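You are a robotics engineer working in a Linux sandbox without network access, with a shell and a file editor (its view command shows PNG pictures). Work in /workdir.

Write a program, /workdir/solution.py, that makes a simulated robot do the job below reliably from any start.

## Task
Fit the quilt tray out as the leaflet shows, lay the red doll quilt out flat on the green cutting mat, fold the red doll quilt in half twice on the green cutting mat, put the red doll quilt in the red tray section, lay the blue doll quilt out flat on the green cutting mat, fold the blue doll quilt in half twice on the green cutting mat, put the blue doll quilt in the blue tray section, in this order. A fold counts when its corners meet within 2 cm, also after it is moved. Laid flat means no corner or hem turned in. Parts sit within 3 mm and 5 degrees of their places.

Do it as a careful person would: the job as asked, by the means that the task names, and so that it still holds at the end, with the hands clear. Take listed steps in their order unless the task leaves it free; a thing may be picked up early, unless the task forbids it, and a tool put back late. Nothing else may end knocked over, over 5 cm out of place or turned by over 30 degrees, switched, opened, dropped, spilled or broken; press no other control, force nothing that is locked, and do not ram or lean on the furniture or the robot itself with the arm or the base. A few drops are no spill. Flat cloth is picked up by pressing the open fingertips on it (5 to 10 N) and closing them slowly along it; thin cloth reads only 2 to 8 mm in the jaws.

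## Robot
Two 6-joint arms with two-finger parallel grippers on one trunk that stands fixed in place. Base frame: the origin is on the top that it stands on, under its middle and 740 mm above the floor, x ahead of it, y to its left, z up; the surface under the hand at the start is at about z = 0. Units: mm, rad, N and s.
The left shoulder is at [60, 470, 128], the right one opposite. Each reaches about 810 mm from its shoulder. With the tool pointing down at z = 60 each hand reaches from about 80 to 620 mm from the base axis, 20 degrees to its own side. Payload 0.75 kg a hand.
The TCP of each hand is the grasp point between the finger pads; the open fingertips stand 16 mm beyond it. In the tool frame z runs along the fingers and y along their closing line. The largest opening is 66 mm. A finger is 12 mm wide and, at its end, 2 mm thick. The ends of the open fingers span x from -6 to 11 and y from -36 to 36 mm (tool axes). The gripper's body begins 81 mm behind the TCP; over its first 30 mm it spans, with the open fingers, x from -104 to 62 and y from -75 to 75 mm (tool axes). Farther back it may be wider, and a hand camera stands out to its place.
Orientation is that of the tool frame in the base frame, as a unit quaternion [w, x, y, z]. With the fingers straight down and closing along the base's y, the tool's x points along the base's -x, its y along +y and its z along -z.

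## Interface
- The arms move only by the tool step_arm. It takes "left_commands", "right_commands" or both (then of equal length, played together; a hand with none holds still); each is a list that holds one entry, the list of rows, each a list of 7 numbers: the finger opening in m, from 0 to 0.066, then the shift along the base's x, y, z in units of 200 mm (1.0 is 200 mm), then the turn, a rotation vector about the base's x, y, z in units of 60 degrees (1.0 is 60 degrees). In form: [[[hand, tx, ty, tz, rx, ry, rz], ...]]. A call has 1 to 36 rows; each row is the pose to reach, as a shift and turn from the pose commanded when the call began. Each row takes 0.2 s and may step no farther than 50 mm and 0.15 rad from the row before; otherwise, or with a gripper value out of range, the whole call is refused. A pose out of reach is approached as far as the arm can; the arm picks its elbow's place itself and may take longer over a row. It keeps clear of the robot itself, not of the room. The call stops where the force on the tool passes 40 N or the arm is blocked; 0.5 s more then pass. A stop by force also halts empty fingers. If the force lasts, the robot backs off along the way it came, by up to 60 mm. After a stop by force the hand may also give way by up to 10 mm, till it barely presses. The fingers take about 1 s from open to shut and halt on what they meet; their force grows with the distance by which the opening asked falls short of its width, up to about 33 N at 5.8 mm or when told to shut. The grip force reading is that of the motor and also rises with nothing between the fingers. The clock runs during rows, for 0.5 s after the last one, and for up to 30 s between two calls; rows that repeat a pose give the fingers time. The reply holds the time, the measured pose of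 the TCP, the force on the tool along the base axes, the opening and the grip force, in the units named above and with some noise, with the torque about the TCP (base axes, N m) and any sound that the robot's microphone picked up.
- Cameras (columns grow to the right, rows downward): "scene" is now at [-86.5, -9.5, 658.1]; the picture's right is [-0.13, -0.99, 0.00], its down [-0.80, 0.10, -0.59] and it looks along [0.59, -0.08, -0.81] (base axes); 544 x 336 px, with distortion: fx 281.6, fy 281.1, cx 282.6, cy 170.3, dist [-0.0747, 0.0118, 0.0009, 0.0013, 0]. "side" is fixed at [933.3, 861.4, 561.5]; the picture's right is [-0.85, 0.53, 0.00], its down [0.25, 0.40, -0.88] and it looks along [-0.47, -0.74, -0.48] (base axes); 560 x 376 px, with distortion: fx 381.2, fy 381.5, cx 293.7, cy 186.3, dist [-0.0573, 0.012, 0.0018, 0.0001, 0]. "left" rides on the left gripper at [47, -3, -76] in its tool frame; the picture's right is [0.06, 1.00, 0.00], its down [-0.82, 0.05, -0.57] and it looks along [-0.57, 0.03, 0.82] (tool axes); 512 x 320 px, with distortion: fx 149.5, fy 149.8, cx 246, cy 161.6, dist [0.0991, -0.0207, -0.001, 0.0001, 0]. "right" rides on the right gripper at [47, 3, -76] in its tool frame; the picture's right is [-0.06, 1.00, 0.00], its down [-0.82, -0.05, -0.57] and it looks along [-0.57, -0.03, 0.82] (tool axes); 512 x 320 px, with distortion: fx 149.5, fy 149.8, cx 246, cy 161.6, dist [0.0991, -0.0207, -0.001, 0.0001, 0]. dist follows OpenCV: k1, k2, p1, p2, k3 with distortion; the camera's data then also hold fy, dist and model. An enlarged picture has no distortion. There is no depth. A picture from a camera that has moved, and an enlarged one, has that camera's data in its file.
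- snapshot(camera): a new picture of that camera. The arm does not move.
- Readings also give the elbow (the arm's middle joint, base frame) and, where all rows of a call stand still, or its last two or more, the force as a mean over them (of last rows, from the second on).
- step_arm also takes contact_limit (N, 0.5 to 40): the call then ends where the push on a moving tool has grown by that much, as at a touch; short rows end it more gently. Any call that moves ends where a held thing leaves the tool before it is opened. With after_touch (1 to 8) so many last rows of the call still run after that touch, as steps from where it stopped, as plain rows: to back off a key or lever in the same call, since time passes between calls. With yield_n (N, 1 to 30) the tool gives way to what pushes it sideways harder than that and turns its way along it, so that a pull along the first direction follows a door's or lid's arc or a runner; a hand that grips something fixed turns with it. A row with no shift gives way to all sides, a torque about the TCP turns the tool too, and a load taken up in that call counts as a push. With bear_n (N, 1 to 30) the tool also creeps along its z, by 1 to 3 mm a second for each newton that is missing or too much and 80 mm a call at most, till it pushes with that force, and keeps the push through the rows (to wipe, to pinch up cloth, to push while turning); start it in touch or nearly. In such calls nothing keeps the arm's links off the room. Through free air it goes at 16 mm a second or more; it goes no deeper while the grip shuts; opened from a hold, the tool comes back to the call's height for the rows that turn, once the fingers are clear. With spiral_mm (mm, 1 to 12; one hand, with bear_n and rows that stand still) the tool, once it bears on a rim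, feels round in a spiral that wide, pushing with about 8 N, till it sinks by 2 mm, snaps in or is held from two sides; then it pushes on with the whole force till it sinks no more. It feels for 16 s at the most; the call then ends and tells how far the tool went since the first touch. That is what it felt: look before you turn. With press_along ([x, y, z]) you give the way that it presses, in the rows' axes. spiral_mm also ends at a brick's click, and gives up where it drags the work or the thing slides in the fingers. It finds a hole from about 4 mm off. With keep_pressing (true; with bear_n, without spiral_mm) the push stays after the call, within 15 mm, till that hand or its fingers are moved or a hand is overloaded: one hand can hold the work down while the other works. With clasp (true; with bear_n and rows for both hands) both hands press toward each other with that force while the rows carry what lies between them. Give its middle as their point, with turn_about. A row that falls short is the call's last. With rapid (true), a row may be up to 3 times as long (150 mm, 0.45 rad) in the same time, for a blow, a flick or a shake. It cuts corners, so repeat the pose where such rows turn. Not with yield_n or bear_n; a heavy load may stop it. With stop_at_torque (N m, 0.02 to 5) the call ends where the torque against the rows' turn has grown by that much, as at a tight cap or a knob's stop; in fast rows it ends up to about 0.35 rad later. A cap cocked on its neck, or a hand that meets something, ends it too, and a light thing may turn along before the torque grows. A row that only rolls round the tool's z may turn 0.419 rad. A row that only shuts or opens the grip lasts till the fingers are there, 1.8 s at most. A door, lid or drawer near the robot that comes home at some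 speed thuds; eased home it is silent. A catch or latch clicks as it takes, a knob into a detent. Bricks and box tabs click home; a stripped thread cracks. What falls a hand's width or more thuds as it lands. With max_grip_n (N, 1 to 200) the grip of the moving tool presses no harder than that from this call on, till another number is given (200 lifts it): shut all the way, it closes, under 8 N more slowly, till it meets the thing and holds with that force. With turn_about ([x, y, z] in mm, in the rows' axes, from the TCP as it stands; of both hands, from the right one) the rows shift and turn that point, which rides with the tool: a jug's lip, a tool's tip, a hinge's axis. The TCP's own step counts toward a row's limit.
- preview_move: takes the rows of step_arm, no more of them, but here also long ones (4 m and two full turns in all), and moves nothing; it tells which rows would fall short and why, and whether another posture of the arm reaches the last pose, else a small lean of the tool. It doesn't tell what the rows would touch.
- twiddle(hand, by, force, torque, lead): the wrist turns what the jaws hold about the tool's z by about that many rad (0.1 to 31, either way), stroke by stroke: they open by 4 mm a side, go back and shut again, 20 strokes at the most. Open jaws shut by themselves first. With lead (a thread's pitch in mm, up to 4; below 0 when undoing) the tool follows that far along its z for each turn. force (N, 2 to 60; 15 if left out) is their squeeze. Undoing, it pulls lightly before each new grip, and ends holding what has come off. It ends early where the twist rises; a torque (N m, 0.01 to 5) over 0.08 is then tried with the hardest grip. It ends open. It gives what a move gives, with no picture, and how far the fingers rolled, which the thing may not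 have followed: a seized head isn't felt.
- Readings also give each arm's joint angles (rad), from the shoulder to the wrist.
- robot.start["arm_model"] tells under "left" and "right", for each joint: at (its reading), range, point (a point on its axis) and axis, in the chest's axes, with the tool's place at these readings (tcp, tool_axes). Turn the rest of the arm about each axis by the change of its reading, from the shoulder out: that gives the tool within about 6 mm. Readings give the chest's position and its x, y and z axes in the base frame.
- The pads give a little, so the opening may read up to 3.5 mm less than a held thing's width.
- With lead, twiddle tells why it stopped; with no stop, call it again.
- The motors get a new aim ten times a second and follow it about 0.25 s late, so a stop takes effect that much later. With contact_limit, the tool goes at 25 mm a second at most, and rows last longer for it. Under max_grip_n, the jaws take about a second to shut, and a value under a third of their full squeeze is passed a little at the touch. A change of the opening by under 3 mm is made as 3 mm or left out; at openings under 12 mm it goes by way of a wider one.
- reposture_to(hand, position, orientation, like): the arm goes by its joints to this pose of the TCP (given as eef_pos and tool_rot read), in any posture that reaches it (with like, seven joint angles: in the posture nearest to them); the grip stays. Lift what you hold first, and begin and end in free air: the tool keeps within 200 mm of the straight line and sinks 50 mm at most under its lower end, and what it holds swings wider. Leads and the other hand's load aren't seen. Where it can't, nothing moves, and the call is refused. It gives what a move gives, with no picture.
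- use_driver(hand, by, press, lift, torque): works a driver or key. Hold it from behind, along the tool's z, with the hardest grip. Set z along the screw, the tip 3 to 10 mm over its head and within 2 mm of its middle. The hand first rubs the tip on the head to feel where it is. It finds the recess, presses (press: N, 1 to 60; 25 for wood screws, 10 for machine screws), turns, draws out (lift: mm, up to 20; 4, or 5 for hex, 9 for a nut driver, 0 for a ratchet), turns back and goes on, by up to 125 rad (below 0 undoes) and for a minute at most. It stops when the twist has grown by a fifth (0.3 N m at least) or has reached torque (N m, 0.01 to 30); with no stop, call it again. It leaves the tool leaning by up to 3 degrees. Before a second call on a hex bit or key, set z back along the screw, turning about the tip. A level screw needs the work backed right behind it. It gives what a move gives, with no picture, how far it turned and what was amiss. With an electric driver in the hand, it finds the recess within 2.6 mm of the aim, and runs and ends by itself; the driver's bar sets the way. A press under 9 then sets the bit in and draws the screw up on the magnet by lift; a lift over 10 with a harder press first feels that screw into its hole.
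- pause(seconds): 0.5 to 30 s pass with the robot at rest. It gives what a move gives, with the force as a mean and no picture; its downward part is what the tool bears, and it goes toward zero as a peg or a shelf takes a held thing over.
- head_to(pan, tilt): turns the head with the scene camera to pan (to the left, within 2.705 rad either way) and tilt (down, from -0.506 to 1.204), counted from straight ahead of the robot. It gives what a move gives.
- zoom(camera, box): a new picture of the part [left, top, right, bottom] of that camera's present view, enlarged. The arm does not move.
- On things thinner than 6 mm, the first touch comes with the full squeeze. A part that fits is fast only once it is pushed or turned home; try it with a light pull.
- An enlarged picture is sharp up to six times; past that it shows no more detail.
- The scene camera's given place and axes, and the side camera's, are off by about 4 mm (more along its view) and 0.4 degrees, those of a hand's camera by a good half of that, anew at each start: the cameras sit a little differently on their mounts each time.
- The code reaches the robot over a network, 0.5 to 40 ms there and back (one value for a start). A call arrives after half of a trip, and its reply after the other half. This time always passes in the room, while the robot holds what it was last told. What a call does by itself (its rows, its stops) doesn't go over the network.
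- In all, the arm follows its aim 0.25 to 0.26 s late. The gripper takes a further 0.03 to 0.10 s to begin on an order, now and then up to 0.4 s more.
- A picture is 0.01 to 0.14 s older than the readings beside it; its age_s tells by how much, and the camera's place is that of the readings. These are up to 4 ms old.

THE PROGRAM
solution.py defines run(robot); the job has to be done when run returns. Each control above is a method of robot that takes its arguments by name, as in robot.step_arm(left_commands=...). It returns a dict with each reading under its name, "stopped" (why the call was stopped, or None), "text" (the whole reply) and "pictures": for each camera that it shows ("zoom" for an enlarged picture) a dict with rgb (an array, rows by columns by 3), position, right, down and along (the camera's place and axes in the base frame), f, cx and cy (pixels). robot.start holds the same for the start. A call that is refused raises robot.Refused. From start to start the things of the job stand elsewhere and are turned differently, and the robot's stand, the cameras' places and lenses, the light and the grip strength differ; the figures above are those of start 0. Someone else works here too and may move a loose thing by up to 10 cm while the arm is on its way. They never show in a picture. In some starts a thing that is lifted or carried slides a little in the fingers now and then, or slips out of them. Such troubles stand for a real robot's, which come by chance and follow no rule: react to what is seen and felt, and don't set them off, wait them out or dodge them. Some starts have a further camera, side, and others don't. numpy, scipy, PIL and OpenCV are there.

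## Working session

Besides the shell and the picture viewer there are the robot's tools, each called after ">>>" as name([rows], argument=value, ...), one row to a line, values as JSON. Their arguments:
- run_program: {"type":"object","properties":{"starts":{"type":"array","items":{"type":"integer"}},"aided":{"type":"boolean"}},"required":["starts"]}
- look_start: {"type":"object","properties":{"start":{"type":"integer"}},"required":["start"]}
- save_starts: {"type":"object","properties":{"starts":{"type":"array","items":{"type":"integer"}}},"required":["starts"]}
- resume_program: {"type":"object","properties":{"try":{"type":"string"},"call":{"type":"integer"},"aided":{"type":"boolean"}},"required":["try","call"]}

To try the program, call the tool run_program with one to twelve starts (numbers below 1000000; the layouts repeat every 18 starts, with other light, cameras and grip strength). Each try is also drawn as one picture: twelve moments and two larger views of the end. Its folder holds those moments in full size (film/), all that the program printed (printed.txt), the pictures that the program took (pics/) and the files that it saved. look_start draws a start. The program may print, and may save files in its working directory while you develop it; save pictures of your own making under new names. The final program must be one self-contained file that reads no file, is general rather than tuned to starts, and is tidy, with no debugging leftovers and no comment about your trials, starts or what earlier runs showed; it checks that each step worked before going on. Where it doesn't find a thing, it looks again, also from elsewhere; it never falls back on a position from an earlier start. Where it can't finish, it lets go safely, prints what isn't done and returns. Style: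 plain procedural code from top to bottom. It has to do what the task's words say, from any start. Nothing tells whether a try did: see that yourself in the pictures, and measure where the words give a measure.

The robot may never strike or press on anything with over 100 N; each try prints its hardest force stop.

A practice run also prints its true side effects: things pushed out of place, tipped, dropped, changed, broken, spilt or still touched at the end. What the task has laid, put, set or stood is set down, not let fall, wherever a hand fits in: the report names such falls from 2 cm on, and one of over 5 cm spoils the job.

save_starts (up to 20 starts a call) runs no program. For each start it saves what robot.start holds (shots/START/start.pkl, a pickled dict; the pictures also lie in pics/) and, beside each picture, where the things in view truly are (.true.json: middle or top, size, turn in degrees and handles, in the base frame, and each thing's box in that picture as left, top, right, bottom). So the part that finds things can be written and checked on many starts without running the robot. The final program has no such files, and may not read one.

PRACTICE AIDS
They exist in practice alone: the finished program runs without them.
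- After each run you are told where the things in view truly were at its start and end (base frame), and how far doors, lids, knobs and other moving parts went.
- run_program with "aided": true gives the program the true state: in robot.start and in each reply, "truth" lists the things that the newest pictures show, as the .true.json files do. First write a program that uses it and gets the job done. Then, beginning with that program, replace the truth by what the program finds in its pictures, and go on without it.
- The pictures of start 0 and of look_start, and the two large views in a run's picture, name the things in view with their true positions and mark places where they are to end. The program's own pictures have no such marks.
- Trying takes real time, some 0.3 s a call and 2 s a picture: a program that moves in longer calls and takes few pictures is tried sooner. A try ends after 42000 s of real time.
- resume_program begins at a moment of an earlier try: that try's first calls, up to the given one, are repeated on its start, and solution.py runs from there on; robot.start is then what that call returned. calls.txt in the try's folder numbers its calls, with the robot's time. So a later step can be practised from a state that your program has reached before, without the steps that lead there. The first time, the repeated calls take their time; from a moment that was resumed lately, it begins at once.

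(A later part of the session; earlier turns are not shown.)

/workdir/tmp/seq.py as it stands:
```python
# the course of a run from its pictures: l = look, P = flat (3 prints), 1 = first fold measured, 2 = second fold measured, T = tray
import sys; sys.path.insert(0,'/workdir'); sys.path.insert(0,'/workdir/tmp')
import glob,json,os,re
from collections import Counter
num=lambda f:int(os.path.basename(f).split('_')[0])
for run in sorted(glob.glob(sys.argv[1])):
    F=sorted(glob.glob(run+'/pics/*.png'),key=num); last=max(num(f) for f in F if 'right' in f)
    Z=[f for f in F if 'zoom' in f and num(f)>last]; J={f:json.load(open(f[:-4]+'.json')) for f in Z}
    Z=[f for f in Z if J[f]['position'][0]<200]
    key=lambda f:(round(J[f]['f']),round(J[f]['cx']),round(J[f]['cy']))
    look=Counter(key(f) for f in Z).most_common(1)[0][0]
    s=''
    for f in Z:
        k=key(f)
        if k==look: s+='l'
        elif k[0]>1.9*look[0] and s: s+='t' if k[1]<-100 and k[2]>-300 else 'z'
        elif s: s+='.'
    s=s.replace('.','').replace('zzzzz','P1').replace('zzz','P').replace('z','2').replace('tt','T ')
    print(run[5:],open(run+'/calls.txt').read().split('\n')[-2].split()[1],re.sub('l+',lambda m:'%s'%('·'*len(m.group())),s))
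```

>>> run_program(starts=[101,102,103,104,105,106,107,108,109,110,111,112], aided=false)

```text
start 101: the program ran to its end; ended at 1160 s after 619 calls; force stops 0; side effects: none; picture: runs/073_start101/film.png
truly, at the start (base frame, mm): oak quilt tray middle [375.0, -406.0, 25.0], turned -88.0 degrees; tray divider middle [297.0, -237.0, 36.0], turned 3.0 degrees; cedar block middle [426.0, -230.0, 24.0], turned 3.0 degrees; lavender block middle [486.0, -227.0, 24.0], turned 3.0 degrees; cedar block middle [546.0, -224.0, 24.0], turned 3.0 degrees; red doll quilt middle [298.0, 218.0, 20.0], its own corners [[296.0, 214.0, 3.0], [377.0, 276.0, 10.0], [418.0, 149.0, 22.0], [221.0, 128.0, 3.0]], 35% lying open; green cutting mat top [380.0, -50.0, 0.0], turned -90.0 degrees; red tray section top [271.0, -410.0, 6.0], turned -88.0 degrees; blue doll quilt middle [548.0, 211.0, 22.0], its own corners [[460.0, 215.0, 3.0], [576.0, 277.0, 3.0], [668.0, 195.0, 9.0], [546.0, 214.0, 74.0]], 28% lying open; blue tray section top [479.0, -401.0, 6.0], turned -88.0 degrees; fittings holder middle [381.0, -233.0, 10.0], turned -87.0 degrees; quilt tray leaflet middle [690.0, -100.0, 133.0], turned -90.0 degrees
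truly, at the end (base frame, mm): oak quilt tray middle [374.0, -410.0, 25.0], turned -87.0 degrees; tray divider middle [374.0, -411.0, 34.0], turned 93.0 degrees; cedar block middle [371.0, -352.0, 54.0], turned 3.0 degrees; lavender block middle [375.0, -411.0, 54.0], turned 3.0 degrees; cedar block middle [378.0, -472.0, 54.0], turned 4.0 degrees; red doll quilt middle [272.0, -424.0, 18.0], its own corners [[211.0, -504.0, 13.0], [215.0, -504.0, 22.0], [215.0, -496.0, 27.0], [211.0, -491.0, 9.0]], 27% lying open; green cutting mat top [380.0, -50.0, 0.0], turned -90.0 degrees; red tray section top [270.0, -416.0, 6.0], turned -87.0 degrees; blue doll quilt middle [480.0, -418.0, 18.0], its own corners [[417.0, -495.0, 14.0], [419.0, -495.0, 24.0], [418.0, -478.0, 37.0], [417.0, -487.0, 9.0]], 26% lying open; blue tray section top [478.0, -404.0, 6.0], turned -87.0 degrees; fittings holder middle [381.0, -234.0, 10.0], turned -87.0 degrees
The tray is fitted out, and both quilts lie folded in their sections.

start 102: the program ran to its end; ended at 795 s after 428 calls; force stops 0; side effects: none; picture: runs/073_start102/film.png
truly, at the start (base frame, mm): oak quilt tray middle [372.0, -356.0, 25.0], turned -89.0 degrees; tray divider middle [290.0, -195.0, 36.0], turned 0.0 degrees; cedar block middle [420.0, -195.0, 24.0], turned 0.0 degrees; lavender block middle [480.0, -195.0, 24.0], turned 0.0 degrees; cedar block middle [540.0, -195.0, 24.0], turned 0.0 degrees; red doll quilt middle [298.0, 268.0, 20.0], its own corners [[296.0, 264.0, 3.0], [377.0, 326.0, 10.0], [418.0, 199.0, 22.0], [221.0, 178.0, 3.0]], 35% lying open; green cutting mat top [380.0, 0.0, 0.0], turned -90.0 degrees; red tray section top [268.0, -357.0, 6.0], turned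 -89.0 degrees; blue doll quilt middle [548.0, 261.0, 22.0], its own corners [[460.0, 265.0, 3.0], [576.0, 327.0, 3.0], [668.0, 245.0, 9.0], [546.0, 264.0, 74.0]], 28% lying open; blue tray section top [476.0, -355.0, 6.0], turned -89.0 degrees; fittings holder middle [375.0, -195.0, 10.0], turned -90.0 degrees
truly, at the end (base frame, mm): oak quilt tray middle [368.0, -367.0, 25.0], turned -88.0 degrees; tray divider middle [369.0, -368.0, 34.0], turned 92.0 degrees; cedar block middle [367.0, -308.0, 54.0], turned 2.0 degrees; lavender block middle [368.0, -368.0, 54.0], turned 2.0 degrees; cedar block middle [371.0, -428.0, 54.0], turned 2.0 degrees; red doll quilt middle [266.0, -381.0, 18.0], its own corners [[207.0, -461.0, 14.0], [206.0, -458.0, 24.0], [207.0, -450.0, 30.0], [205.0, -448.0, 11.0]], 26% lying open; green cutting mat top [380.0, 0.0, 0.0], turned -90.0 degrees; red tray section top [264.0, -370.0, 6.0], turned -88.0 degrees; blue doll quilt middle [465.0, -375.0, 18.0], its own corners [[401.0, -440.0, 9.0], [400.0, -436.0, 30.0], [400.0, -450.0, 24.0], [398.0, -448.0, 16.0]], 27% lying open; blue tray section top [472.0, -364.0, 6.0], turned -88.0 degrees; fittings holder middle [375.0, -199.0, 10.0], turned -89.0 degrees
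The tray is fitted out, and both quilts lie folded in their sections.

start 103: the program ran to its end; ended at 1418 s after 757 calls; force stops 0; side effects: none; picture: runs/073_start103/film.png
truly, at the start (base frame, mm): oak quilt tray middle [378.0, -359.0, 25.0], turned -90.0 degrees; tray divider middle [290.0, -195.0, 36.0], turned 0.0 degrees; cedar block middle [420.0, -195.0, 24.0], turned 0.0 degrees; lavender block middle [480.0, -195.0, 24.0], turned 0.0 degrees; cedar block middle [540.0, -195.0, 24.0], turned 0.0 degrees; red doll quilt middle [298.0, 268.0, 20.0], its own corners [[296.0, 264.0, 3.0], [377.0, 326.0, 10.0], [418.0, 199.0, 22.0], [221.0, 178.0, 3.0]], 35% lying open; green cutting mat top [380.0, 0.0, 0.0], turned -90.0 degrees; red tray section top [274.0, -360.0, 6.0], turned -90.0 degrees; blue doll quilt middle [548.0, 261.0, 22.0], its own corners [[460.0, 265.0, 3.0], [576.0, 327.0, 3.0], [668.0, 245.0, 9.0], [546.0, 264.0, 74.0]], 28% lying open; blue tray section top [482.0, -359.0, 6.0], turned -90.0 degrees; fittings holder middle [375.0, -195.0, 10.0], turned -90.0 degrees
truly, at the end (base frame, mm): oak quilt tray middle [375.0, -366.0, 25.0], turned -88.0 degrees; tray divider middle [376.0, -367.0, 34.0], turned 92.0 degrees; cedar block middle [375.0, -307.0, 54.0], turned 2.0 degrees; lavender block middle [376.0, -367.0, 54.0], turned 2.0 degrees; cedar block middle [378.0, -427.0, 54.0], turned 2.0 degrees; red doll quilt middle [272.0, -380.0, 19.0], its own corners [[213.0, -457.0, 21.0], [217.0, -460.0, 15.0], [215.0, -449.0, 9.0], [211.0, -452.0, 29.0]], 26% lying open; green cutting mat top [380.0, 0.0, 0.0], turned -90.0 degrees; red tray section top [271.0, -369.0, 6.0], turned -88.0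 degrees; blue doll quilt middle [476.0, -373.0, 20.0], its own corners [[418.0, -452.0, 13.0], [416.0, -448.0, 25.0], [411.0, -438.0, 29.0], [415.0, -441.0, 9.0]], 27% lying open; blue tray section top [479.0, -363.0, 6.0], turned -88.0 degrees; fittings holder middle [375.0, -198.0, 10.0], turned -89.0 degrees
The tray is fitted out, and both quilts lie folded in their sections.

start 104: the program ran to its end; ended at 1408 s after 726 calls; force stops 0; side effects: none; picture: runs/073_start104/film.png
truly, at the start (base frame, mm): oak quilt tray middle [379.0, -370.0, 25.0], turned -93.0 degrees; tray divider middle [290.0, -195.0, 36.0], turned 0.0 degrees; cedar block middle [420.0, -195.0, 24.0], turned 0.0 degrees; lavender block middle [480.0, -195.0, 24.0], turned 0.0 degrees; cedar block middle [540.0, -195.0, 24.0], turned 0.0 degrees; red doll quilt middle [298.0, 268.0, 20.0], its own corners [[296.0, 264.0, 3.0], [377.0, 326.0, 10.0], [418.0, 199.0, 22.0], [221.0, 178.0, 3.0]], 35% lying open; green cutting mat top [380.0, 0.0, 0.0], turned -90.0 degrees; red tray section top [275.0, -364.0, 6.0], turned -93.0 degrees; blue doll quilt middle [548.0, 261.0, 22.0], its own corners [[460.0, 265.0, 3.0], [576.0, 327.0, 3.0], [668.0, 245.0, 9.0], [546.0, 264.0, 74.0]], 28% lying open; blue tray section top [483.0, -375.0, 6.0], turned -93.0 degrees; fittings holder middle [375.0, -195.0, 10.0], turned -90.0 degrees; quilt tray leaflet middle [689.0, -31.0, 133.0], turned -90.0 degrees
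truly, at the end (base frame, mm): oak quilt tray middle [375.0, -381.0, 25.0], turned -92.0 degrees; tray divider middle [375.0, -382.0, 34.0], turned 88.0 degrees; cedar block middle [378.0, -322.0, 54.0], turned -2.0 degrees; lavender block middle [376.0, -381.0, 54.0], turned -2.0 degrees; cedar block middle [373.0, -442.0, 54.0], turned -2.0 degrees; red doll quilt middle [271.0, -386.0, 18.0], its own corners [[205.0, -461.0, 14.0], [206.0, -460.0, 23.0], [207.0, -451.0, 29.0], [205.0, -448.0, 9.0]], 25% lying open; green cutting mat top [380.0, 0.0, 0.0], turned -90.0 degrees; red tray section top [271.0, -377.0, 6.0], turned -92.0 degrees; blue doll quilt middle [478.0, -394.0, 18.0], its own corners [[410.0, -455.0, 9.0], [408.0, -455.0, 28.0], [408.0, -466.0, 23.0], [412.0, -468.0, 14.0]], 26% lying open; blue tray section top [479.0, -385.0, 6.0], turned -92.0 degrees; fittings holder middle [375.0, -197.0, 10.0], turned -89.0 degrees
The tray is fitted out, and both quilts lie folded in their sections.

start 105: the program ran to its end; ended at 825 s after 455 calls; force stops 0; side effects: none; picture: runs/073_start105/film.png
truly, at the start (base frame, mm): oak quilt tray middle [379.0, -417.0, 25.0], turned -90.0 degrees; tray divider middle [299.0, -245.0, 36.0], turned 6.0 degrees; cedar block middle [429.0, -231.0, 24.0], turned 6.0 degrees; lavender block middle [488.0, -225.0, 24.0], turned 6.0 degrees; cedar block middle [548.0, -218.0, 24.0], turned 6.0 degrees; red doll quilt middle [298.0, 218.0, 20.0], its own corners [[296.0, 214.0, 3.0], [377.0, 276.0, 10.0], [418.0, 149.0, 22.0], [221.0, 128.0, 3.0]], 35% lying open; green cutting mat top [380.0, -50.0, 0.0], turned -90.0 degrees; red tray section top [275.0, -418.0, 6.0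], turned -90.0 degrees; blue doll quilt middle [548.0, 211.0, 22.0], its own corners [[460.0, 215.0, 3.0], [576.0, 277.0, 3.0], [668.0, 195.0, 9.0], [546.0, 214.0, 74.0]], 28% lying open; blue tray section top [483.0, -417.0, 6.0], turned -90.0 degrees; fittings holder middle [384.0, -236.0, 10.0], turned -84.0 degrees; quilt tray leaflet middle [690.0, -100.0, 133.0], turned -90.0 degrees
truly, at the end (base frame, mm): oak quilt tray middle [377.0, -426.0, 25.0], turned -89.0 degrees; tray divider middle [377.0, -427.0, 34.0], turned 91.0 degrees; cedar block middle [376.0, -366.0, 54.0], turned 2.0 degrees; lavender block middle [377.0, -426.0, 54.0], turned 2.0 degrees; cedar block middle [379.0, -486.0, 54.0], turned 2.0 degrees; red doll quilt middle [277.0, -433.0, 19.0], its own corners [[212.0, -504.0, 24.0], [213.0, -507.0, 15.0], [222.0, -504.0, 9.0], [214.0, -500.0, 31.0]], 26% lying open; green cutting mat top [380.0, -50.0, 0.0], turned -90.0 degrees; red tray section top [273.0, -428.0, 6.0], turned -89.0 degrees; blue doll quilt middle [479.0, -428.0, 18.0], its own corners [[422.0, -495.0, 28.0], [419.0, -505.0, 12.0], [420.0, -514.0, 18.0], [427.0, -502.0, 24.0]], 26% lying open; blue tray section top [481.0, -424.0, 6.0], turned -89.0 degrees; fittings holder middle [384.0, -237.0, 10.0], turned -84.0 degrees
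The tray is fitted out, and both quilts lie folded in their sections.

start 106: the program ran to its end; ended at 1101 s after 582 calls; force stops 0; side effects: none; picture: runs/073_start106/film.png
truly, at the start (base frame, mm): oak quilt tray middle [381.0, -418.0, 25.0], turned -92.0 degrees; tray divider middle [290.0, -234.0, 36.0], turned 1.0 degrees; cedar block middle [420.0, -233.0, 24.0], turned 1.0 degrees; lavender block middle [480.0, -232.0, 24.0], turned 1.0 degrees; cedar block middle [540.0, -231.0, 24.0], turned 1.0 degrees; red doll quilt middle [298.0, 218.0, 20.0], its own corners [[296.0, 214.0, 3.0], [377.0, 276.0, 10.0], [418.0, 149.0, 22.0], [221.0, 128.0, 3.0]], 35% lying open; green cutting mat top [380.0, -50.0, 0.0], turned -90.0 degrees; red tray section top [277.0, -415.0, 6.0], turned -92.0 degrees; blue doll quilt middle [548.0, 211.0, 22.0], its own corners [[460.0, 215.0, 3.0], [576.0, 277.0, 3.0], [668.0, 195.0, 9.0], [546.0, 214.0, 74.0]], 28% lying open; blue tray section top [485.0, -421.0, 6.0], turned -92.0 degrees; fittings holder middle [375.0, -233.0, 10.0], turned -89.0 degrees
truly, at the end (base frame, mm): oak quilt tray middle [379.0, -427.0, 25.0], turned -90.0 degrees; tray divider middle [379.0, -428.0, 34.0], turned 90.0 degrees; cedar block middle [379.0, -368.0, 54.0], turned 0.0 degrees; lavender block middle [380.0, -428.0, 54.0], turned 0.0 degrees; cedar block middle [379.0, -488.0, 54.0], turned 0.0 degrees; red doll quilt middle [279.0, -434.0, 18.0], its own corners [[214.0, -507.0, 24.0], [215.0, -509.0, 13.0], [211.0, -496.0, 9.0], [213.0, -497.0, 30.0]], 26% lying open; green cutting mat top [380.0, -50.0, 0.0], turned -90.0 degrees; red tray section top [275.0, -427.0, 6.0], turned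 -90.0 degrees; blue doll quilt middle [483.0, -433.0, 18.0], its own corners [[419.0, -501.0, 9.0], [419.0, -495.0, 30.0], [421.0, -509.0, 26.0], [418.0, -512.0, 18.0]], 27% lying open; blue tray section top [483.0, -427.0, 6.0], turned -90.0 degrees; fittings holder middle [375.0, -236.0, 10.0], turned -89.0 degrees
The tray is fitted out, and both quilts lie folded in their sections.

start 107: the program ran to its end; ended at 1210 s after 638 calls; force stops 0; side effects: none; picture: runs/073_start107/film.png
truly, at the start (base frame, mm): oak quilt tray middle [385.0, -410.0, 25.0], turned -90.0 degrees; tray divider middle [290.0, -229.0, 36.0], turned 0.0 degrees; cedar block middle [420.0, -229.0, 24.0], turned 0.0 degrees; lavender block middle [480.0, -229.0, 24.0], turned 0.0 degrees; cedar block middle [540.0, -229.0, 24.0], turned 0.0 degrees; red doll quilt middle [298.0, 218.0, 20.0], its own corners [[296.0, 214.0, 3.0], [377.0, 276.0, 10.0], [418.0, 149.0, 22.0], [221.0, 128.0, 3.0]], 35% lying open; green cutting mat top [380.0, -50.0, 0.0], turned -90.0 degrees; red tray section top [281.0, -410.0, 6.0], turned -90.0 degrees; blue doll quilt middle [548.0, 211.0, 22.0], its own corners [[460.0, 215.0, 3.0], [576.0, 277.0, 3.0], [668.0, 195.0, 9.0], [546.0, 214.0, 74.0]], 28% lying open; blue tray section top [489.0, -410.0, 6.0], turned -90.0 degrees; fittings holder middle [375.0, -229.0, 10.0], turned -90.0 degrees
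truly, at the end (base frame, mm): oak quilt tray middle [383.0, -416.0, 25.0], turned -89.0 degrees; tray divider middle [383.0, -417.0, 34.0], turned 91.0 degrees; cedar block middle [382.0, -358.0, 54.0], turned 1.0 degrees; lavender block middle [384.0, -418.0, 54.0], turned 1.0 degrees; cedar block middle [385.0, -478.0, 54.0], turned 1.0 degrees; red doll quilt middle [280.0, -424.0, 20.0], its own corners [[222.0, -503.0, 20.0], [213.0, -499.0, 14.0], [218.0, -488.0, 9.0], [219.0, -492.0, 32.0]], 27% lying open; green cutting mat top [380.0, -50.0, 0.0], turned -90.0 degrees; red tray section top [279.0, -418.0, 6.0], turned -89.0 degrees; blue doll quilt middle [485.0, -425.0, 18.0], its own corners [[421.0, -490.0, 29.0], [418.0, -488.0, 9.0], [420.0, -500.0, 16.0], [421.0, -496.0, 22.0]], 27% lying open; blue tray section top [487.0, -414.0, 6.0], turned -89.0 degrees; fittings holder middle [374.0, -231.0, 10.0], turned -90.0 degrees
The tray is fitted out, and both quilts lie folded in their sections.

start 108: the program ran to its end; ended at 726 s after 413 calls; force stops 0; side effects: none; picture: runs/073_start108/film.png
truly, at the start (base frame, mm): oak quilt tray middle [379.0, -368.0, 25.0], turned -87.0 degrees; tray divider middle [290.0, -195.0, 36.0], turned 0.0 degrees; cedar block middle [420.0, -195.0, 24.0], turned 0.0 degrees; lavender block middle [480.0, -195.0, 24.0], turned 0.0 degrees; cedar block middle [540.0, -195.0, 24.0], turned 0.0 degrees; red doll quilt middle [298.0, 268.0, 20.0], its own corners [[296.0, 264.0, 3.0], [377.0, 326.0, 10.0], [418.0, 199.0, 22.0], [221.0, 178.0, 3.0]], 35% lying open; green cutting mat top [380.0, 0.0, 0.0], turned -90.0 degrees; red tray section top [275.0, -373.0, 6.0], turned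 -87.0 degrees; blue doll quilt middle [548.0, 261.0, 22.0], its own corners [[460.0, 265.0, 3.0], [576.0, 327.0, 3.0], [668.0, 245.0, 9.0], [546.0, 264.0, 74.0]], 28% lying open; blue tray section top [483.0, -362.0, 6.0], turned -87.0 degrees; fittings holder middle [375.0, -195.0, 10.0], turned -90.0 degrees; quilt tray leaflet middle [690.0, -50.0, 133.0], turned -90.0 degrees
truly, at the end (base frame, mm): oak quilt tray middle [377.0, -375.0, 25.0], turned -86.0 degrees; tray divider middle [377.0, -376.0, 34.0], turned 94.0 degrees; cedar block middle [373.0, -317.0, 54.0], turned 4.0 degrees; lavender block middle [378.0, -376.0, 54.0], turned 4.0 degrees; cedar block middle [382.0, -436.0, 54.0], turned 4.0 degrees; red doll quilt middle [273.0, -390.0, 20.0], its own corners [[217.0, -470.0, 23.0], [222.0, -472.0, 12.0], [221.0, -460.0, 9.0], [215.0, -461.0, 29.0]], 26% lying open; green cutting mat top [380.0, 0.0, 0.0], turned -90.0 degrees; red tray section top [273.0, -383.0, 6.0], turned -86.0 degrees; blue doll quilt middle [480.0, -380.0, 18.0], its own corners [[417.0, -455.0, 22.0], [419.0, -459.0, 16.0], [418.0, -445.0, 9.0], [419.0, -449.0, 27.0]], 26% lying open; blue tray section top [481.0, -368.0, 6.0], turned -86.0 degrees; fittings holder middle [375.0, -197.0, 10.0], turned -89.0 degrees
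The tray is fitted out, and both quilts lie folded in their sections.

start 109: the program ran to its end; ended at 2933 s after 1456 calls; force stops 0; side effects: none; picture: runs/073_start109/film.png
truly, at the start (base frame, mm): oak quilt tray middle [375.0, -366.0, 25.0], turned -91.0 degrees; tray divider middle [290.0, -195.0, 36.0], turned 0.0 degrees; cedar block middle [420.0, -195.0, 24.0], turned 0.0 degrees; lavender block middle [480.0, -195.0, 24.0], turned 0.0 degrees; cedar block middle [540.0, -195.0, 24.0], turned 0.0 degrees; red doll quilt middle [298.0, 268.0, 20.0], its own corners [[296.0, 264.0, 3.0], [377.0, 326.0, 10.0], [418.0, 199.0, 22.0], [221.0, 178.0, 3.0]], 35% lying open; green cutting mat top [380.0, 0.0, 0.0], turned -90.0 degrees; red tray section top [271.0, -365.0, 6.0], turned -91.0 degrees; blue doll quilt middle [548.0, 261.0, 22.0], its own corners [[460.0, 265.0, 3.0], [576.0, 327.0, 3.0], [668.0, 245.0, 9.0], [546.0, 264.0, 74.0]], 28% lying open; blue tray section top [479.0, -368.0, 6.0], turned -91.0 degrees; fittings holder middle [375.0, -195.0, 10.0], turned -90.0 degrees; quilt tray leaflet middle [682.0, -31.0, 133.0], turned -90.0 degrees
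truly, at the end (base frame, mm): oak quilt tray middle [373.0, -372.0, 25.0], turned -90.0 degrees; tray divider middle [373.0, -373.0, 34.0], turned 90.0 degrees; cedar block middle [373.0, -313.0, 54.0], turned 1.0 degrees; lavender block middle [373.0, -373.0, 54.0], turned 1.0 degrees; cedar block middle [374.0, -433.0, 54.0], turned 0.0 degrees; red doll quilt middle [272.0, -380.0, 20.0], its own corners [[209.0, -455.0, 21.0], [215.0, -458.0, 12.0], [211.0, -445.0, 9.0], [209.0, -447.0, 27.0]], 25% lying open; green cutting mat top [380.0, 0.0, 0.0], turned -90.0 degrees; red tray section top [269.0, -373.0, 6.0], turned -90.0 degrees; blue doll quilt middle [474.0, -378.0, 21.0], its own corners [[410.0, -443.0, 23.0], [439.0, -439.0, 10.0], [416.0, -453.0, 9.0], [411.0, -454.0, 13.0]], 26% lying open; blue tray section top [477.0, -371.0, 6.0], turned -90.0 degrees; fittings holder middle [375.0, -197.0, 10.0], turned -90.0 degrees
The tray is fitted out, and both quilts lie folded in their sections.

start 110: the program ran to its end; ended at 1929 s after 996 calls; force stops 0; side effects: none; picture: runs/073_start110/film.png
truly, at the start (base frame, mm): oak quilt tray middle [382.0, -418.0, 25.0], turned -91.0 degrees; tray divider middle [291.0, -233.0, 36.0], turned 0.0 degrees; cedar block middle [421.0, -234.0, 24.0], turned 0.0 degrees; lavender block middle [481.0, -234.0, 24.0], turned 0.0 degrees; cedar block middle [541.0, -234.0, 24.0], turned 0.0 degrees; red doll quilt middle [298.0, 218.0, 20.0], its own corners [[296.0, 214.0, 3.0], [377.0, 276.0, 10.0], [418.0, 149.0, 22.0], [221.0, 128.0, 3.0]], 35% lying open; green cutting mat top [380.0, -50.0, 0.0], turned -90.0 degrees; red tray section top [278.0, -416.0, 6.0],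 turned -91.0 degrees; blue doll quilt middle [548.0, 211.0, 22.0], its own corners [[460.0, 215.0, 3.0], [576.0, 277.0, 3.0], [668.0, 195.0, 9.0], [546.0, 214.0, 74.0]], 28% lying open; blue tray section top [486.0, -420.0, 6.0], turned -91.0 degrees; fittings holder middle [376.0, -233.0, 10.0], turned -90.0 degrees
truly, at the end (base frame, mm): oak quilt tray middle [380.0, -425.0, 25.0], turned -90.0 degrees; tray divider middle [380.0, -426.0, 34.0], turned 90.0 degrees; cedar block middle [380.0, -365.0, 54.0], turned 0.0 degrees; lavender block middle [380.0, -426.0, 54.0], turned 0.0 degrees; cedar block middle [380.0, -486.0, 54.0], turned 0.0 degrees; red doll quilt middle [277.0, -432.0, 18.0], its own corners [[212.0, -508.0, 14.0], [215.0, -507.0, 21.0], [216.0, -498.0, 30.0], [211.0, -493.0, 11.0]], 27% lying open; green cutting mat top [380.0, -50.0, 0.0], turned -90.0 degrees; red tray section top [276.0, -425.0, 6.0], turned -90.0 degrees; blue doll quilt middle [484.0, -435.0, 18.0], its own corners [[418.0, -500.0, 9.0], [419.0, -500.0, 30.0], [423.0, -513.0, 28.0], [420.0, -509.0, 18.0]], 27% lying open; blue tray section top [484.0, -425.0, 6.0], turned -90.0 degrees; fittings holder middle [376.0, -234.0, 10.0], turned -90.0 degrees
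The tray is fitted out, and both quilts lie folded in their sections.

start 111: the program ran to its end; ended at 4102 s after 2083 calls; force stops 0; side effects: none; picture: runs/073_start111/film.png
truly, at the start (base frame, mm): oak quilt tray middle [373.0, -419.0, 25.0], turned -90.0 degrees; tray divider middle [298.0, -246.0, 36.0], turned 3.0 degrees; cedar block middle [428.0, -239.0, 24.0], turned 3.0 degrees; lavender block middle [487.0, -235.0, 24.0], turned 3.0 degrees; cedar block middle [547.0, -232.0, 24.0], turned 3.0 degrees; red doll quilt middle [298.0, 218.0, 20.0], its own corners [[296.0, 214.0, 3.0], [377.0, 276.0, 10.0], [418.0, 149.0, 22.0], [221.0, 128.0, 3.0]], 35% lying open; green cutting mat top [380.0, -50.0, 0.0], turned -90.0 degrees; red tray section top [269.0, -418.0, 6.0], turned -90.0 degrees; blue doll quilt middle [548.0, 211.0, 22.0], its own corners [[460.0, 215.0, 3.0], [576.0, 277.0, 3.0], [668.0, 195.0, 9.0], [546.0, 214.0, 74.0]], 28% lying open; blue tray section top [477.0, -419.0, 6.0], turned -90.0 degrees; fittings holder middle [383.0, -241.0, 10.0], turned -87.0 degrees
truly, at the end (base frame, mm): oak quilt tray middle [371.0, -427.0, 25.0], turned -89.0 degrees; tray divider middle [372.0, -428.0, 34.0], turned 91.0 degrees; cedar block middle [371.0, -367.0, 54.0], turned 1.0 degrees; lavender block middle [371.0, -428.0, 54.0], turned 1.0 degrees; cedar block middle [372.0, -488.0, 54.0], turned 1.0 degrees; red doll quilt middle [270.0, -437.0, 19.0], its own corners [[218.0, -516.0, 21.0], [207.0, -514.0, 16.0], [209.0, -508.0, 9.0], [208.0, -499.0, 32.0]], 27% lying open; green cutting mat top [380.0, -50.0, 0.0], turned -90.0 degrees; red tray section top [267.0, -428.0, 6.0], turned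 -89.0 degrees; blue doll quilt middle [473.0, -435.0, 18.0], its own corners [[408.0, -505.0, 9.0], [413.0, -496.0, 31.0], [417.0, -514.0, 22.0], [405.0, -510.0, 16.0]], 27% lying open; blue tray section top [475.0, -425.0, 6.0], turned -89.0 degrees; fittings holder middle [383.0, -242.0, 10.0], turned -86.0 degrees
The tray is fitted out, and both quilts lie folded in their sections.

start 112: the program ran to its end; ended at 2430 s after 1235 calls; force stops 0; side effects: none; picture: runs/073_start112/film.png
truly, at the start (base frame, mm): oak quilt tray middle [379.0, -410.0, 25.0], turned -90.0 degrees; tray divider middle [305.0, -236.0, 36.0], turned 0.0 degrees; cedar block middle [435.0, -236.0, 24.0], turned 0.0 degrees; lavender block middle [495.0, -236.0, 24.0], turned 0.0 degrees; cedar block middle [555.0, -236.0, 24.0], turned 0.0 degrees; red doll quilt middle [298.0, 218.0, 20.0], its own corners [[296.0, 214.0, 3.0], [377.0, 276.0, 10.0], [418.0, 149.0, 22.0], [221.0, 128.0, 3.0]], 35% lying open; green cutting mat top [380.0, -50.0, 0.0], turned -90.0 degrees; red tray section top [275.0, -409.0, 6.0], turned -90.0 degrees; blue doll quilt middle [548.0, 211.0, 22.0], its own corners [[460.0, 215.0, 3.0], [576.0, 277.0, 3.0], [668.0, 195.0, 9.0], [546.0, 214.0, 74.0]], 28% lying open; blue tray section top [483.0, -410.0, 6.0], turned -90.0 degrees; fittings holder middle [390.0, -236.0, 10.0], turned -90.0 degrees
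truly, at the end (base frame, mm): oak quilt tray middle [377.0, -416.0, 25.0], turned -89.0 degrees; tray divider middle [377.0, -417.0, 34.0], turned 91.0 degrees; cedar block middle [376.0, -356.0, 54.0], turned 1.0 degrees; lavender block middle [377.0, -417.0, 54.0], turned 2.0 degrees; cedar block middle [378.0, -477.0, 54.0], turned 2.0 degrees; red doll quilt middle [277.0, -424.0, 19.0], its own corners [[218.0, -494.0, 9.0], [211.0, -486.0, 27.0], [219.0, -500.0, 21.0], [213.0, -499.0, 14.0]], 27% lying open; green cutting mat top [380.0, -50.0, 0.0], turned -90.0 degrees; red tray section top [273.0, -418.0, 6.0], turned -89.0 degrees; blue doll quilt middle [479.0, -423.0, 20.0], its own corners [[414.0, -489.0, 28.0], [417.0, -490.0, 10.0], [416.0, -494.0, 16.0], [418.0, -497.0, 22.0]], 26% lying open; blue tray section top [481.0, -414.0, 6.0], turned -89.0 degrees; fittings holder middle [390.0, -238.0, 10.0], turned -90.0 degrees
The tray is fitted out, and both quilts lie folded in their sections.
```

```bash
cd /workdir; cat > tmp/sp073.py <<'EOF'
import numpy as np
from scipy.spatial.distance import pdist
D={101:([[211,-504,13],[215,-504,22],[215,-496,27],[211,-491,9]],[[417,-495,14],[419,-495,24],[418,-478,37],[417,-487,9]]),
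102:([[207,-461,14],[206,-458,24],[207,-450,30],[205,-448,11]],[[401,-440,9],[400,-436,30],[400,-450,24],[398,-448,16]]),
103:([[213,-457,21],[217,-460,15],[215,-449,9],[211,-452,29]],[[418,-452,13],[416,-448,25],[411,-438,29],[415,-441,9]]),
104:([[205,-461,14],[206,-460,23],[207,-451,29],[205,-448,9]],[[410,-455,9],[408,-455,28],[408,-466,23],[412,-468,14]]),
105:([[212,-504,24],[213,-507,15],[222,-504,9],[214,-500,31]],[[422,-495,28],[419,-505,12],[420,-514,18],[427,-502,24]]),
106:([[214,-507,24],[215,-509,13],[211,-496,9],[213,-497,30]],[[419,-501,9],[419,-495,30],[421,-509,26],[418,-512,18]]),
107:([[222,-503,20],[213,-499,14],[218,-488,9],[219,-492,32]],[[421,-490,29],[418,-488,9],[420,-500,16],[421,-496,22]]),
108:([[217,-470,23],[222,-472,12],[221,-460,9],[215,-461,29]],[[417,-455,22],[419,-459,16],[418,-445,9],[419,-449,27]]),
109:([[209,-455,21],[215,-458,12],[211,-445,9],[209,-447,27]],[[410,-443,23],[439,-439,10],[416,-453,9],[411,-454,13]]),
110:([[212,-508,14],[215,-507,21],[216,-498,30],[211,-493,11]],[[418,-500,9],[419,-500,30],[423,-513,28],[420,-509,18]]),
111:([[218,-516,21],[207,-514,16],[209,-508,9],[208,-499,32]],[[408,-505,9],[413,-496,31],[417,-514,22],[405,-510,16]]),
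112:([[218,-494,9],[211,-486,27],[219,-500,21],[213,-499,14]],[[414,-489,28],[417,-490,10],[416,-494,16],[418,-497,22]])}
for k,v in D.items(): print(k,[round(pdist(np.array(q)[:,:2]).max(),1) for q in v])
EOF
python3 tmp/sp073.py; python3 tmp/seq.py 'runs/073_*' | cut -c1-700; ls runs/073_start109
```

```text
101 [np.float64(13.6), np.float64(17.0)]
102 [np.float64(13.2), np.float64(14.0)]
103 [np.float64(11.2), np.float64(15.7)]
104 [np.float64(13.0), np.float64(13.6)]
105 [np.float64(10.0), np.float64(19.1)]
106 [np.float64(13.6), np.float64(17.0)]
107 [np.float64(15.5), np.float64(12.2)]
108 [np.float64(13.0), np.float64(14.0)]
109 [np.float64(13.6), np.float64(31.8)]
110 [np.float64(15.0), np.float64(13.9)]
111 [np.float64(19.7), np.float64(18.4)]
112 [np.float64(16.1), np.float64(8.9)]
073_start101 1159.7 ····P1··2······P1··2··T ········P1····P1··2··T 
073_start102 794.5 ·······P1··2··T ·····P1··2··T 
073_start103 1418.2 ······P1···P1·······P1·········P1··2··t·······P1··2··T 
073_start104 1408.3 ··········P1··2··t·············P1·········P1··2··T 
073_start105 824.9 ····P1··P1··2··T ········P1··2··T 
073_start106 1100.5 ············P1··2··T ··········P1··2··T 
073_start107 1209.8 ····P1··2··T ··········P1···········P1··2··T 
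073_start108 726.3 ····P1··2··T ·····P1··2··T 
073_start109 2933.4 ······················P1··2··············P1··2·······················P1··2······P1··2··T ········P1··2··T 
073_start110 1929.1 ········P1··2·······P·········P1··2··T ······P1··2···············P1··2··T 
073_start111 4101.9 ·····P1·······P1··2·······P1··2······P1····P1·················P1··2············P1··2·········P1··2············P1··2··t········P1····P1··2········P1····P1·····P1··2··T 
073_start112 2430.1 ··········P1······P1··2············P···P1····P1··2········P1··2········P1··2··T ········P1··2··T 
calls.txt
film
film.png
pics
printed.txt
solution.py
```

View /workdir/runs/073_start109/film.png

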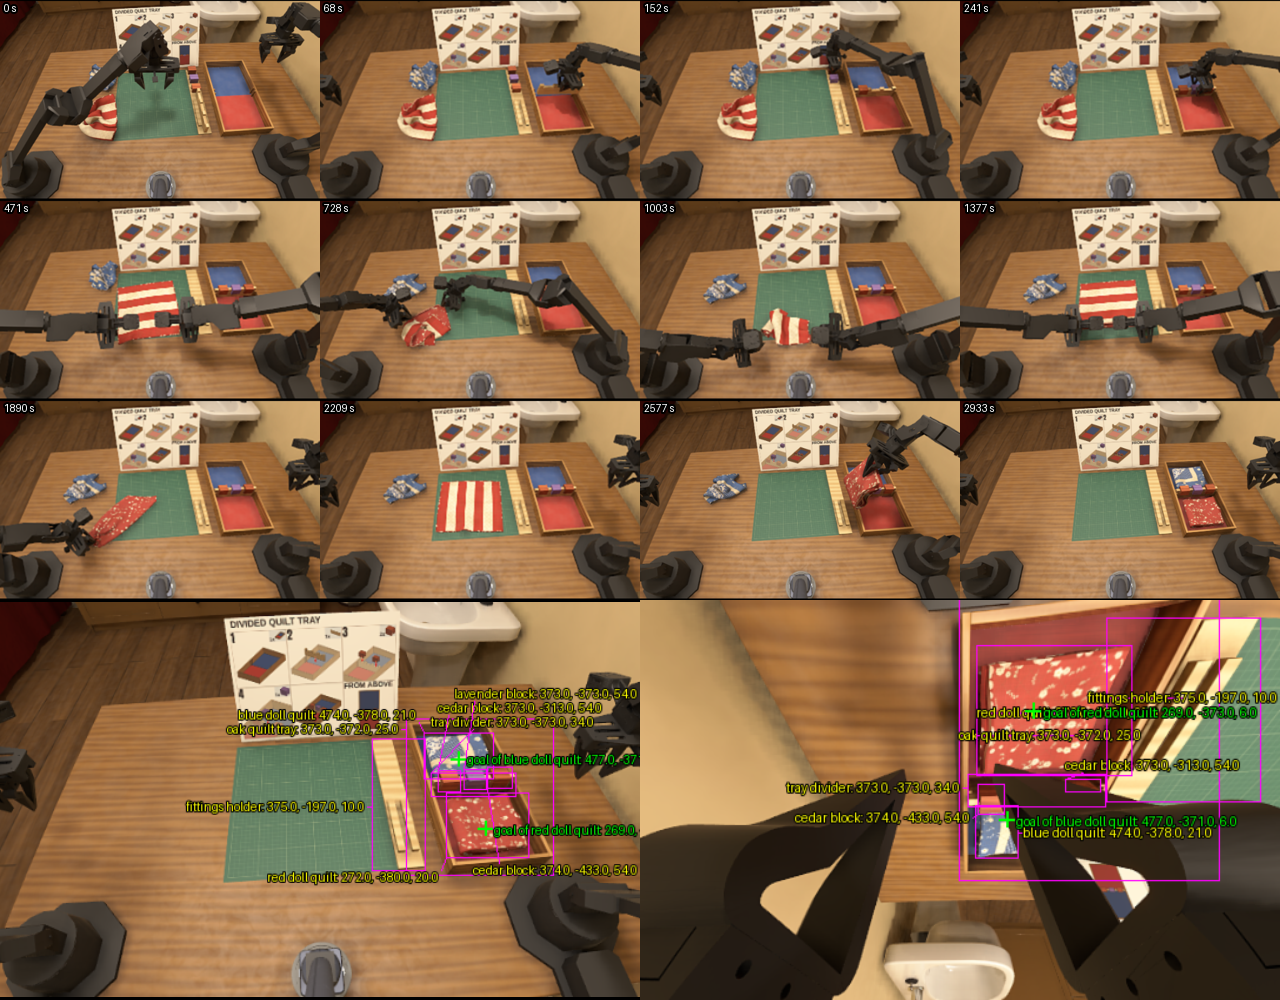

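```bash
cd /workdir; cat > tmp/parts073.py <<'EOF'
import numpy as np
# tray0, tray, turn, divider, cedar, lavender, cedar
D={101:((375,-406),(374,-410),-87,(374,-411),(371,-352),(375,-411),(378,-472)),
102:((372,-356),(368,-367),-88,(369,-368),(367,-308),(368,-368),(371,-428)),
103:((378,-359),(375,-366),-88,(376,-367),(375,-307),(376,-367),(378,-427)),
104:((379,-370),(375,-381),-92,(375,-382),(378,-322),(376,-381),(373,-442)),
105:((379,-417),(377,-426),-89,(377,-427),(376,-366),(377,-426),(379,-486)),
106:((381,-418),(379,-427),-90,(379,-428),(379,-368),(380,-428),(379,-488)),
107:((385,-410),(383,-416),-89,(383,-417),(382,-358),(384,-418),(385,-478)),
108:((379,-368),(377,-375),-86,(377,-376),(373,-317),(378,-376),(382,-436)),
109:((375,-366),(373,-372),-90,(373,-373),(373,-313),(373,-373),(374,-433)),
110:((382,-418),(380,-425),-90,(380,-426),(380,-365),(380,-426),(380,-486)),
111:((373,-419),(371,-427),-89,(372,-428),(371,-367),(371,-428),(372,-488)),
112:((379,-410),(377,-416),-89,(377,-417),(376,-356),(377,-417),(378,-477))}
for k,(t0,t,a,d,c1,l,c2) in D.items():
    t=np.array(t,float); u=np.array([np.cos(np.radians(a)),np.sin(np.radians(a))])
    print(k,'tray moved %.0f'%np.linalg.norm(t-t0),[round(float(np.linalg.norm(np.array(p)-t-s*u)),1) for p,s in ((d,0),(c1,-60),(l,0),(c2,60))])
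EOF
python3 tmp/parts073.py; tail -75 runs/073_start109/calls.txt | cut -c1-110; ls runs/073_start109/pics/*.png | sed 's/.*\///' | sort -n | tail -32 | tr '\n' ' '
```

```text
101 tray moved 4 [1.0, 1.9, 1.4, 2.3]
102 tray moved 12 [1.4, 1.5, 1.0, 1.4]
103 tray moved 8 [1.4, 2.3, 1.4, 1.4]
104 tray moved 12 [1.0, 1.3, 1.0, 1.0]
105 tray moved 9 [1.0, 0.0, 0.0, 1.0]
106 tray moved 9 [1.0, 1.0, 1.4, 1.0]
107 tray moved 6 [1.0, 2.0, 2.2, 2.2]
108 tray moved 7 [1.0, 1.9, 1.4, 1.4]
109 tray moved 6 [1.0, 1.0, 1.0, 1.4]
110 tray moved 7 [1.0, 0.0, 1.0, 1.0]
111 tray moved 8 [1.4, 1.0, 1.0, 1.0]
112 tray moved 6 [1.0, 0.0, 1.0, 1.0]
1382 2795.4 s zoom
1383 2795.4 s zoom
1384 2795.4 s zoom
1385 2799.4 s step_arm
1386 2799.4 s zoom
1387 2800.9 s step_arm
1388 2802.8 s step_arm
1389 2805.2 s step_arm
1390 2806.5 s step_arm
1391 2808.8 s step_arm
1392 2811.6 s step_arm
1393 2811.6 s zoom
1394 2814.7 s step_arm
1395 2816.0 s step_arm
1396 2817.1 s step_arm
1397 2819.1 s step_arm
1398 2820.6 s step_arm
1399 2826.8 s step_arm
1400 2826.8 s zoom
1401 2827.0 s zoom
1402 2827.2 s zoom
1403 2831.3 s step_arm
1404 2831.3 s zoom
1405 2832.8 s step_arm
1406 2834.7 s step_arm
1407 2837.9 s step_arm
1408 2839.2 s step_arm
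1409 2843.3 s step_arm
1410 2843.3 s zoom
1411 2847.1 s step_arm
1412 2847.1 s zoom
1413 2848.4 s step_arm
1414 2850.3 s step_arm
1415 2852.5 s step_arm
1416 2854.8 s step_arm
1417 2854.8 s zoom
1418 2856.9 s step_arm
1419 2858.4 s step_arm
1420 2859.5 s step_arm
1421 2860.8 s step_arm
1422 2862.3 s step_arm
1423 2867.1 s step_arm
1424 2867.1 s zoom
1425 2867.3 s zoom
1426 2873.2 s step_arm
1427 2873.2 s zoom
1428 2874.5 s step_arm
1429 2876.4 s step_arm
1430 2879.0 s step_arm
1431 2880.3 s step_arm
1432 2884.2 s step_arm
1433 2884.2 s zoom
1434 2888.9 s step_arm
1435 2888.9 s zoom
1436 2890.2 s step_arm
1437 2892.2 s step_arm
1438 2896.3 s step_arm
1439 2897.4 s step_arm
1440 2899.3 s step_arm
1441 2902.9 s step_arm
1442 2904.0 s step_arm
1443 2907.4 s step_arm
1444 2908.9 s step_arm
1445 2913.5 s step_arm
1446 2916.4 s step_arm
1447 2916.4 s zoom
1448 2921.4 s step_arm
1449 2921.4 s zoom
1450 2926.6 s step_arm
1451 2928.1 s step_arm
1452 2929.7 s step_arm
1453 2933.1 s step_arm
1454 2933.1 s zoom
1455 2933.4 s zoom
1456 2933.4 s zoom
1386_zoom.png 1400_zoom.png 1402_zoom.png 1417_zoom.png 1419_zoom.png 1433_zoom.png 1435_zoom.png 1441_zoom.png 1443_zoom.png 1455_zoom.png 1456_zoom.png 1457_zoom.png 1458_zoom.png 1460_zoom.png 1467_zoom.png 1474_zoom.png 1475_zoom.png 1476_zoom.png 1478_zoom.png 1484_zoom.png 1486_zoom.png 1491_zoom.png 1499_zoom.png 1500_zoom.png 1502_zoom.png 1508_zoom.png 1510_zoom.png 1522_zoom.png 1524_zoom.png 1529_zoom.png 1530_zoom.png 1531_zoom.png 
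```

```bash
cd /workdir/runs/073_start109/pics; python3 /workdir/mont.py 4 480 300 1443_zoom.png 1455_zoom.png 1456_zoom.png 1457_zoom.png 1458_zoom.png 1460_zoom.png 1467_zoom.png 1474_zoom.png 1475_zoom.png 1476_zoom.png 1484_zoom.png 1491_zoom.png 1499_zoom.png 1500_zoom.png 1508_zoom.png 1531_zoom.png; ls -la /workdir/tmp/m.png; cat /workdir/mont.py
```

```text
-rw-r--r-- 1 agent agent 393104 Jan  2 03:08 /workdir/tmp/m.png
import cv2,sys,numpy as np
def mont(out,files,cols=3,w=544,h=336,label=True):
    ims=[]
    for f in files:
        im=cv2.imread(f) if isinstance(f,str) else f
        s=min(w/im.shape[1],h/im.shape[0])
        im=cv2.resize(im,None,fx=s,fy=s,interpolation=cv2.INTER_AREA if s<1 else cv2.INTER_CUBIC)
        c=np.zeros((h,w,3),np.uint8); c[:min(h,im.shape[0]),:min(w,im.shape[1])]=im[:h,:w]
        if label and isinstance(f,str): cv2.putText(c,f.split('/')[-1][:-4],(3,14),0,0.5,(0,255,255),1)
        ims.append(c)
    while len(ims)%cols: ims.append(np.zeros((h,w,3),np.uint8))
    cv2.imwrite(out,np.vstack([np.hstack(ims[i:i+cols]) for i in range(0,len(ims),cols)]))
if __name__=='__main__':
    cols=int(sys.argv[1]); w=int(sys.argv[2]); h=int(sys.argv[3])
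    mont('tmp/m.png',sys.argv[4:],cols,w,h)
```

```bash
cd /workdir; P=runs/073_start109/pics; python3 mont.py 4 480 300 $(for n in 1443 1455 1456 1457 1458 1460 1467 1474 1475 1476 1484 1491 1499 1500 1508 1531; do echo $P/${n}_zoom.png; done)
```

```text
(no output)
```

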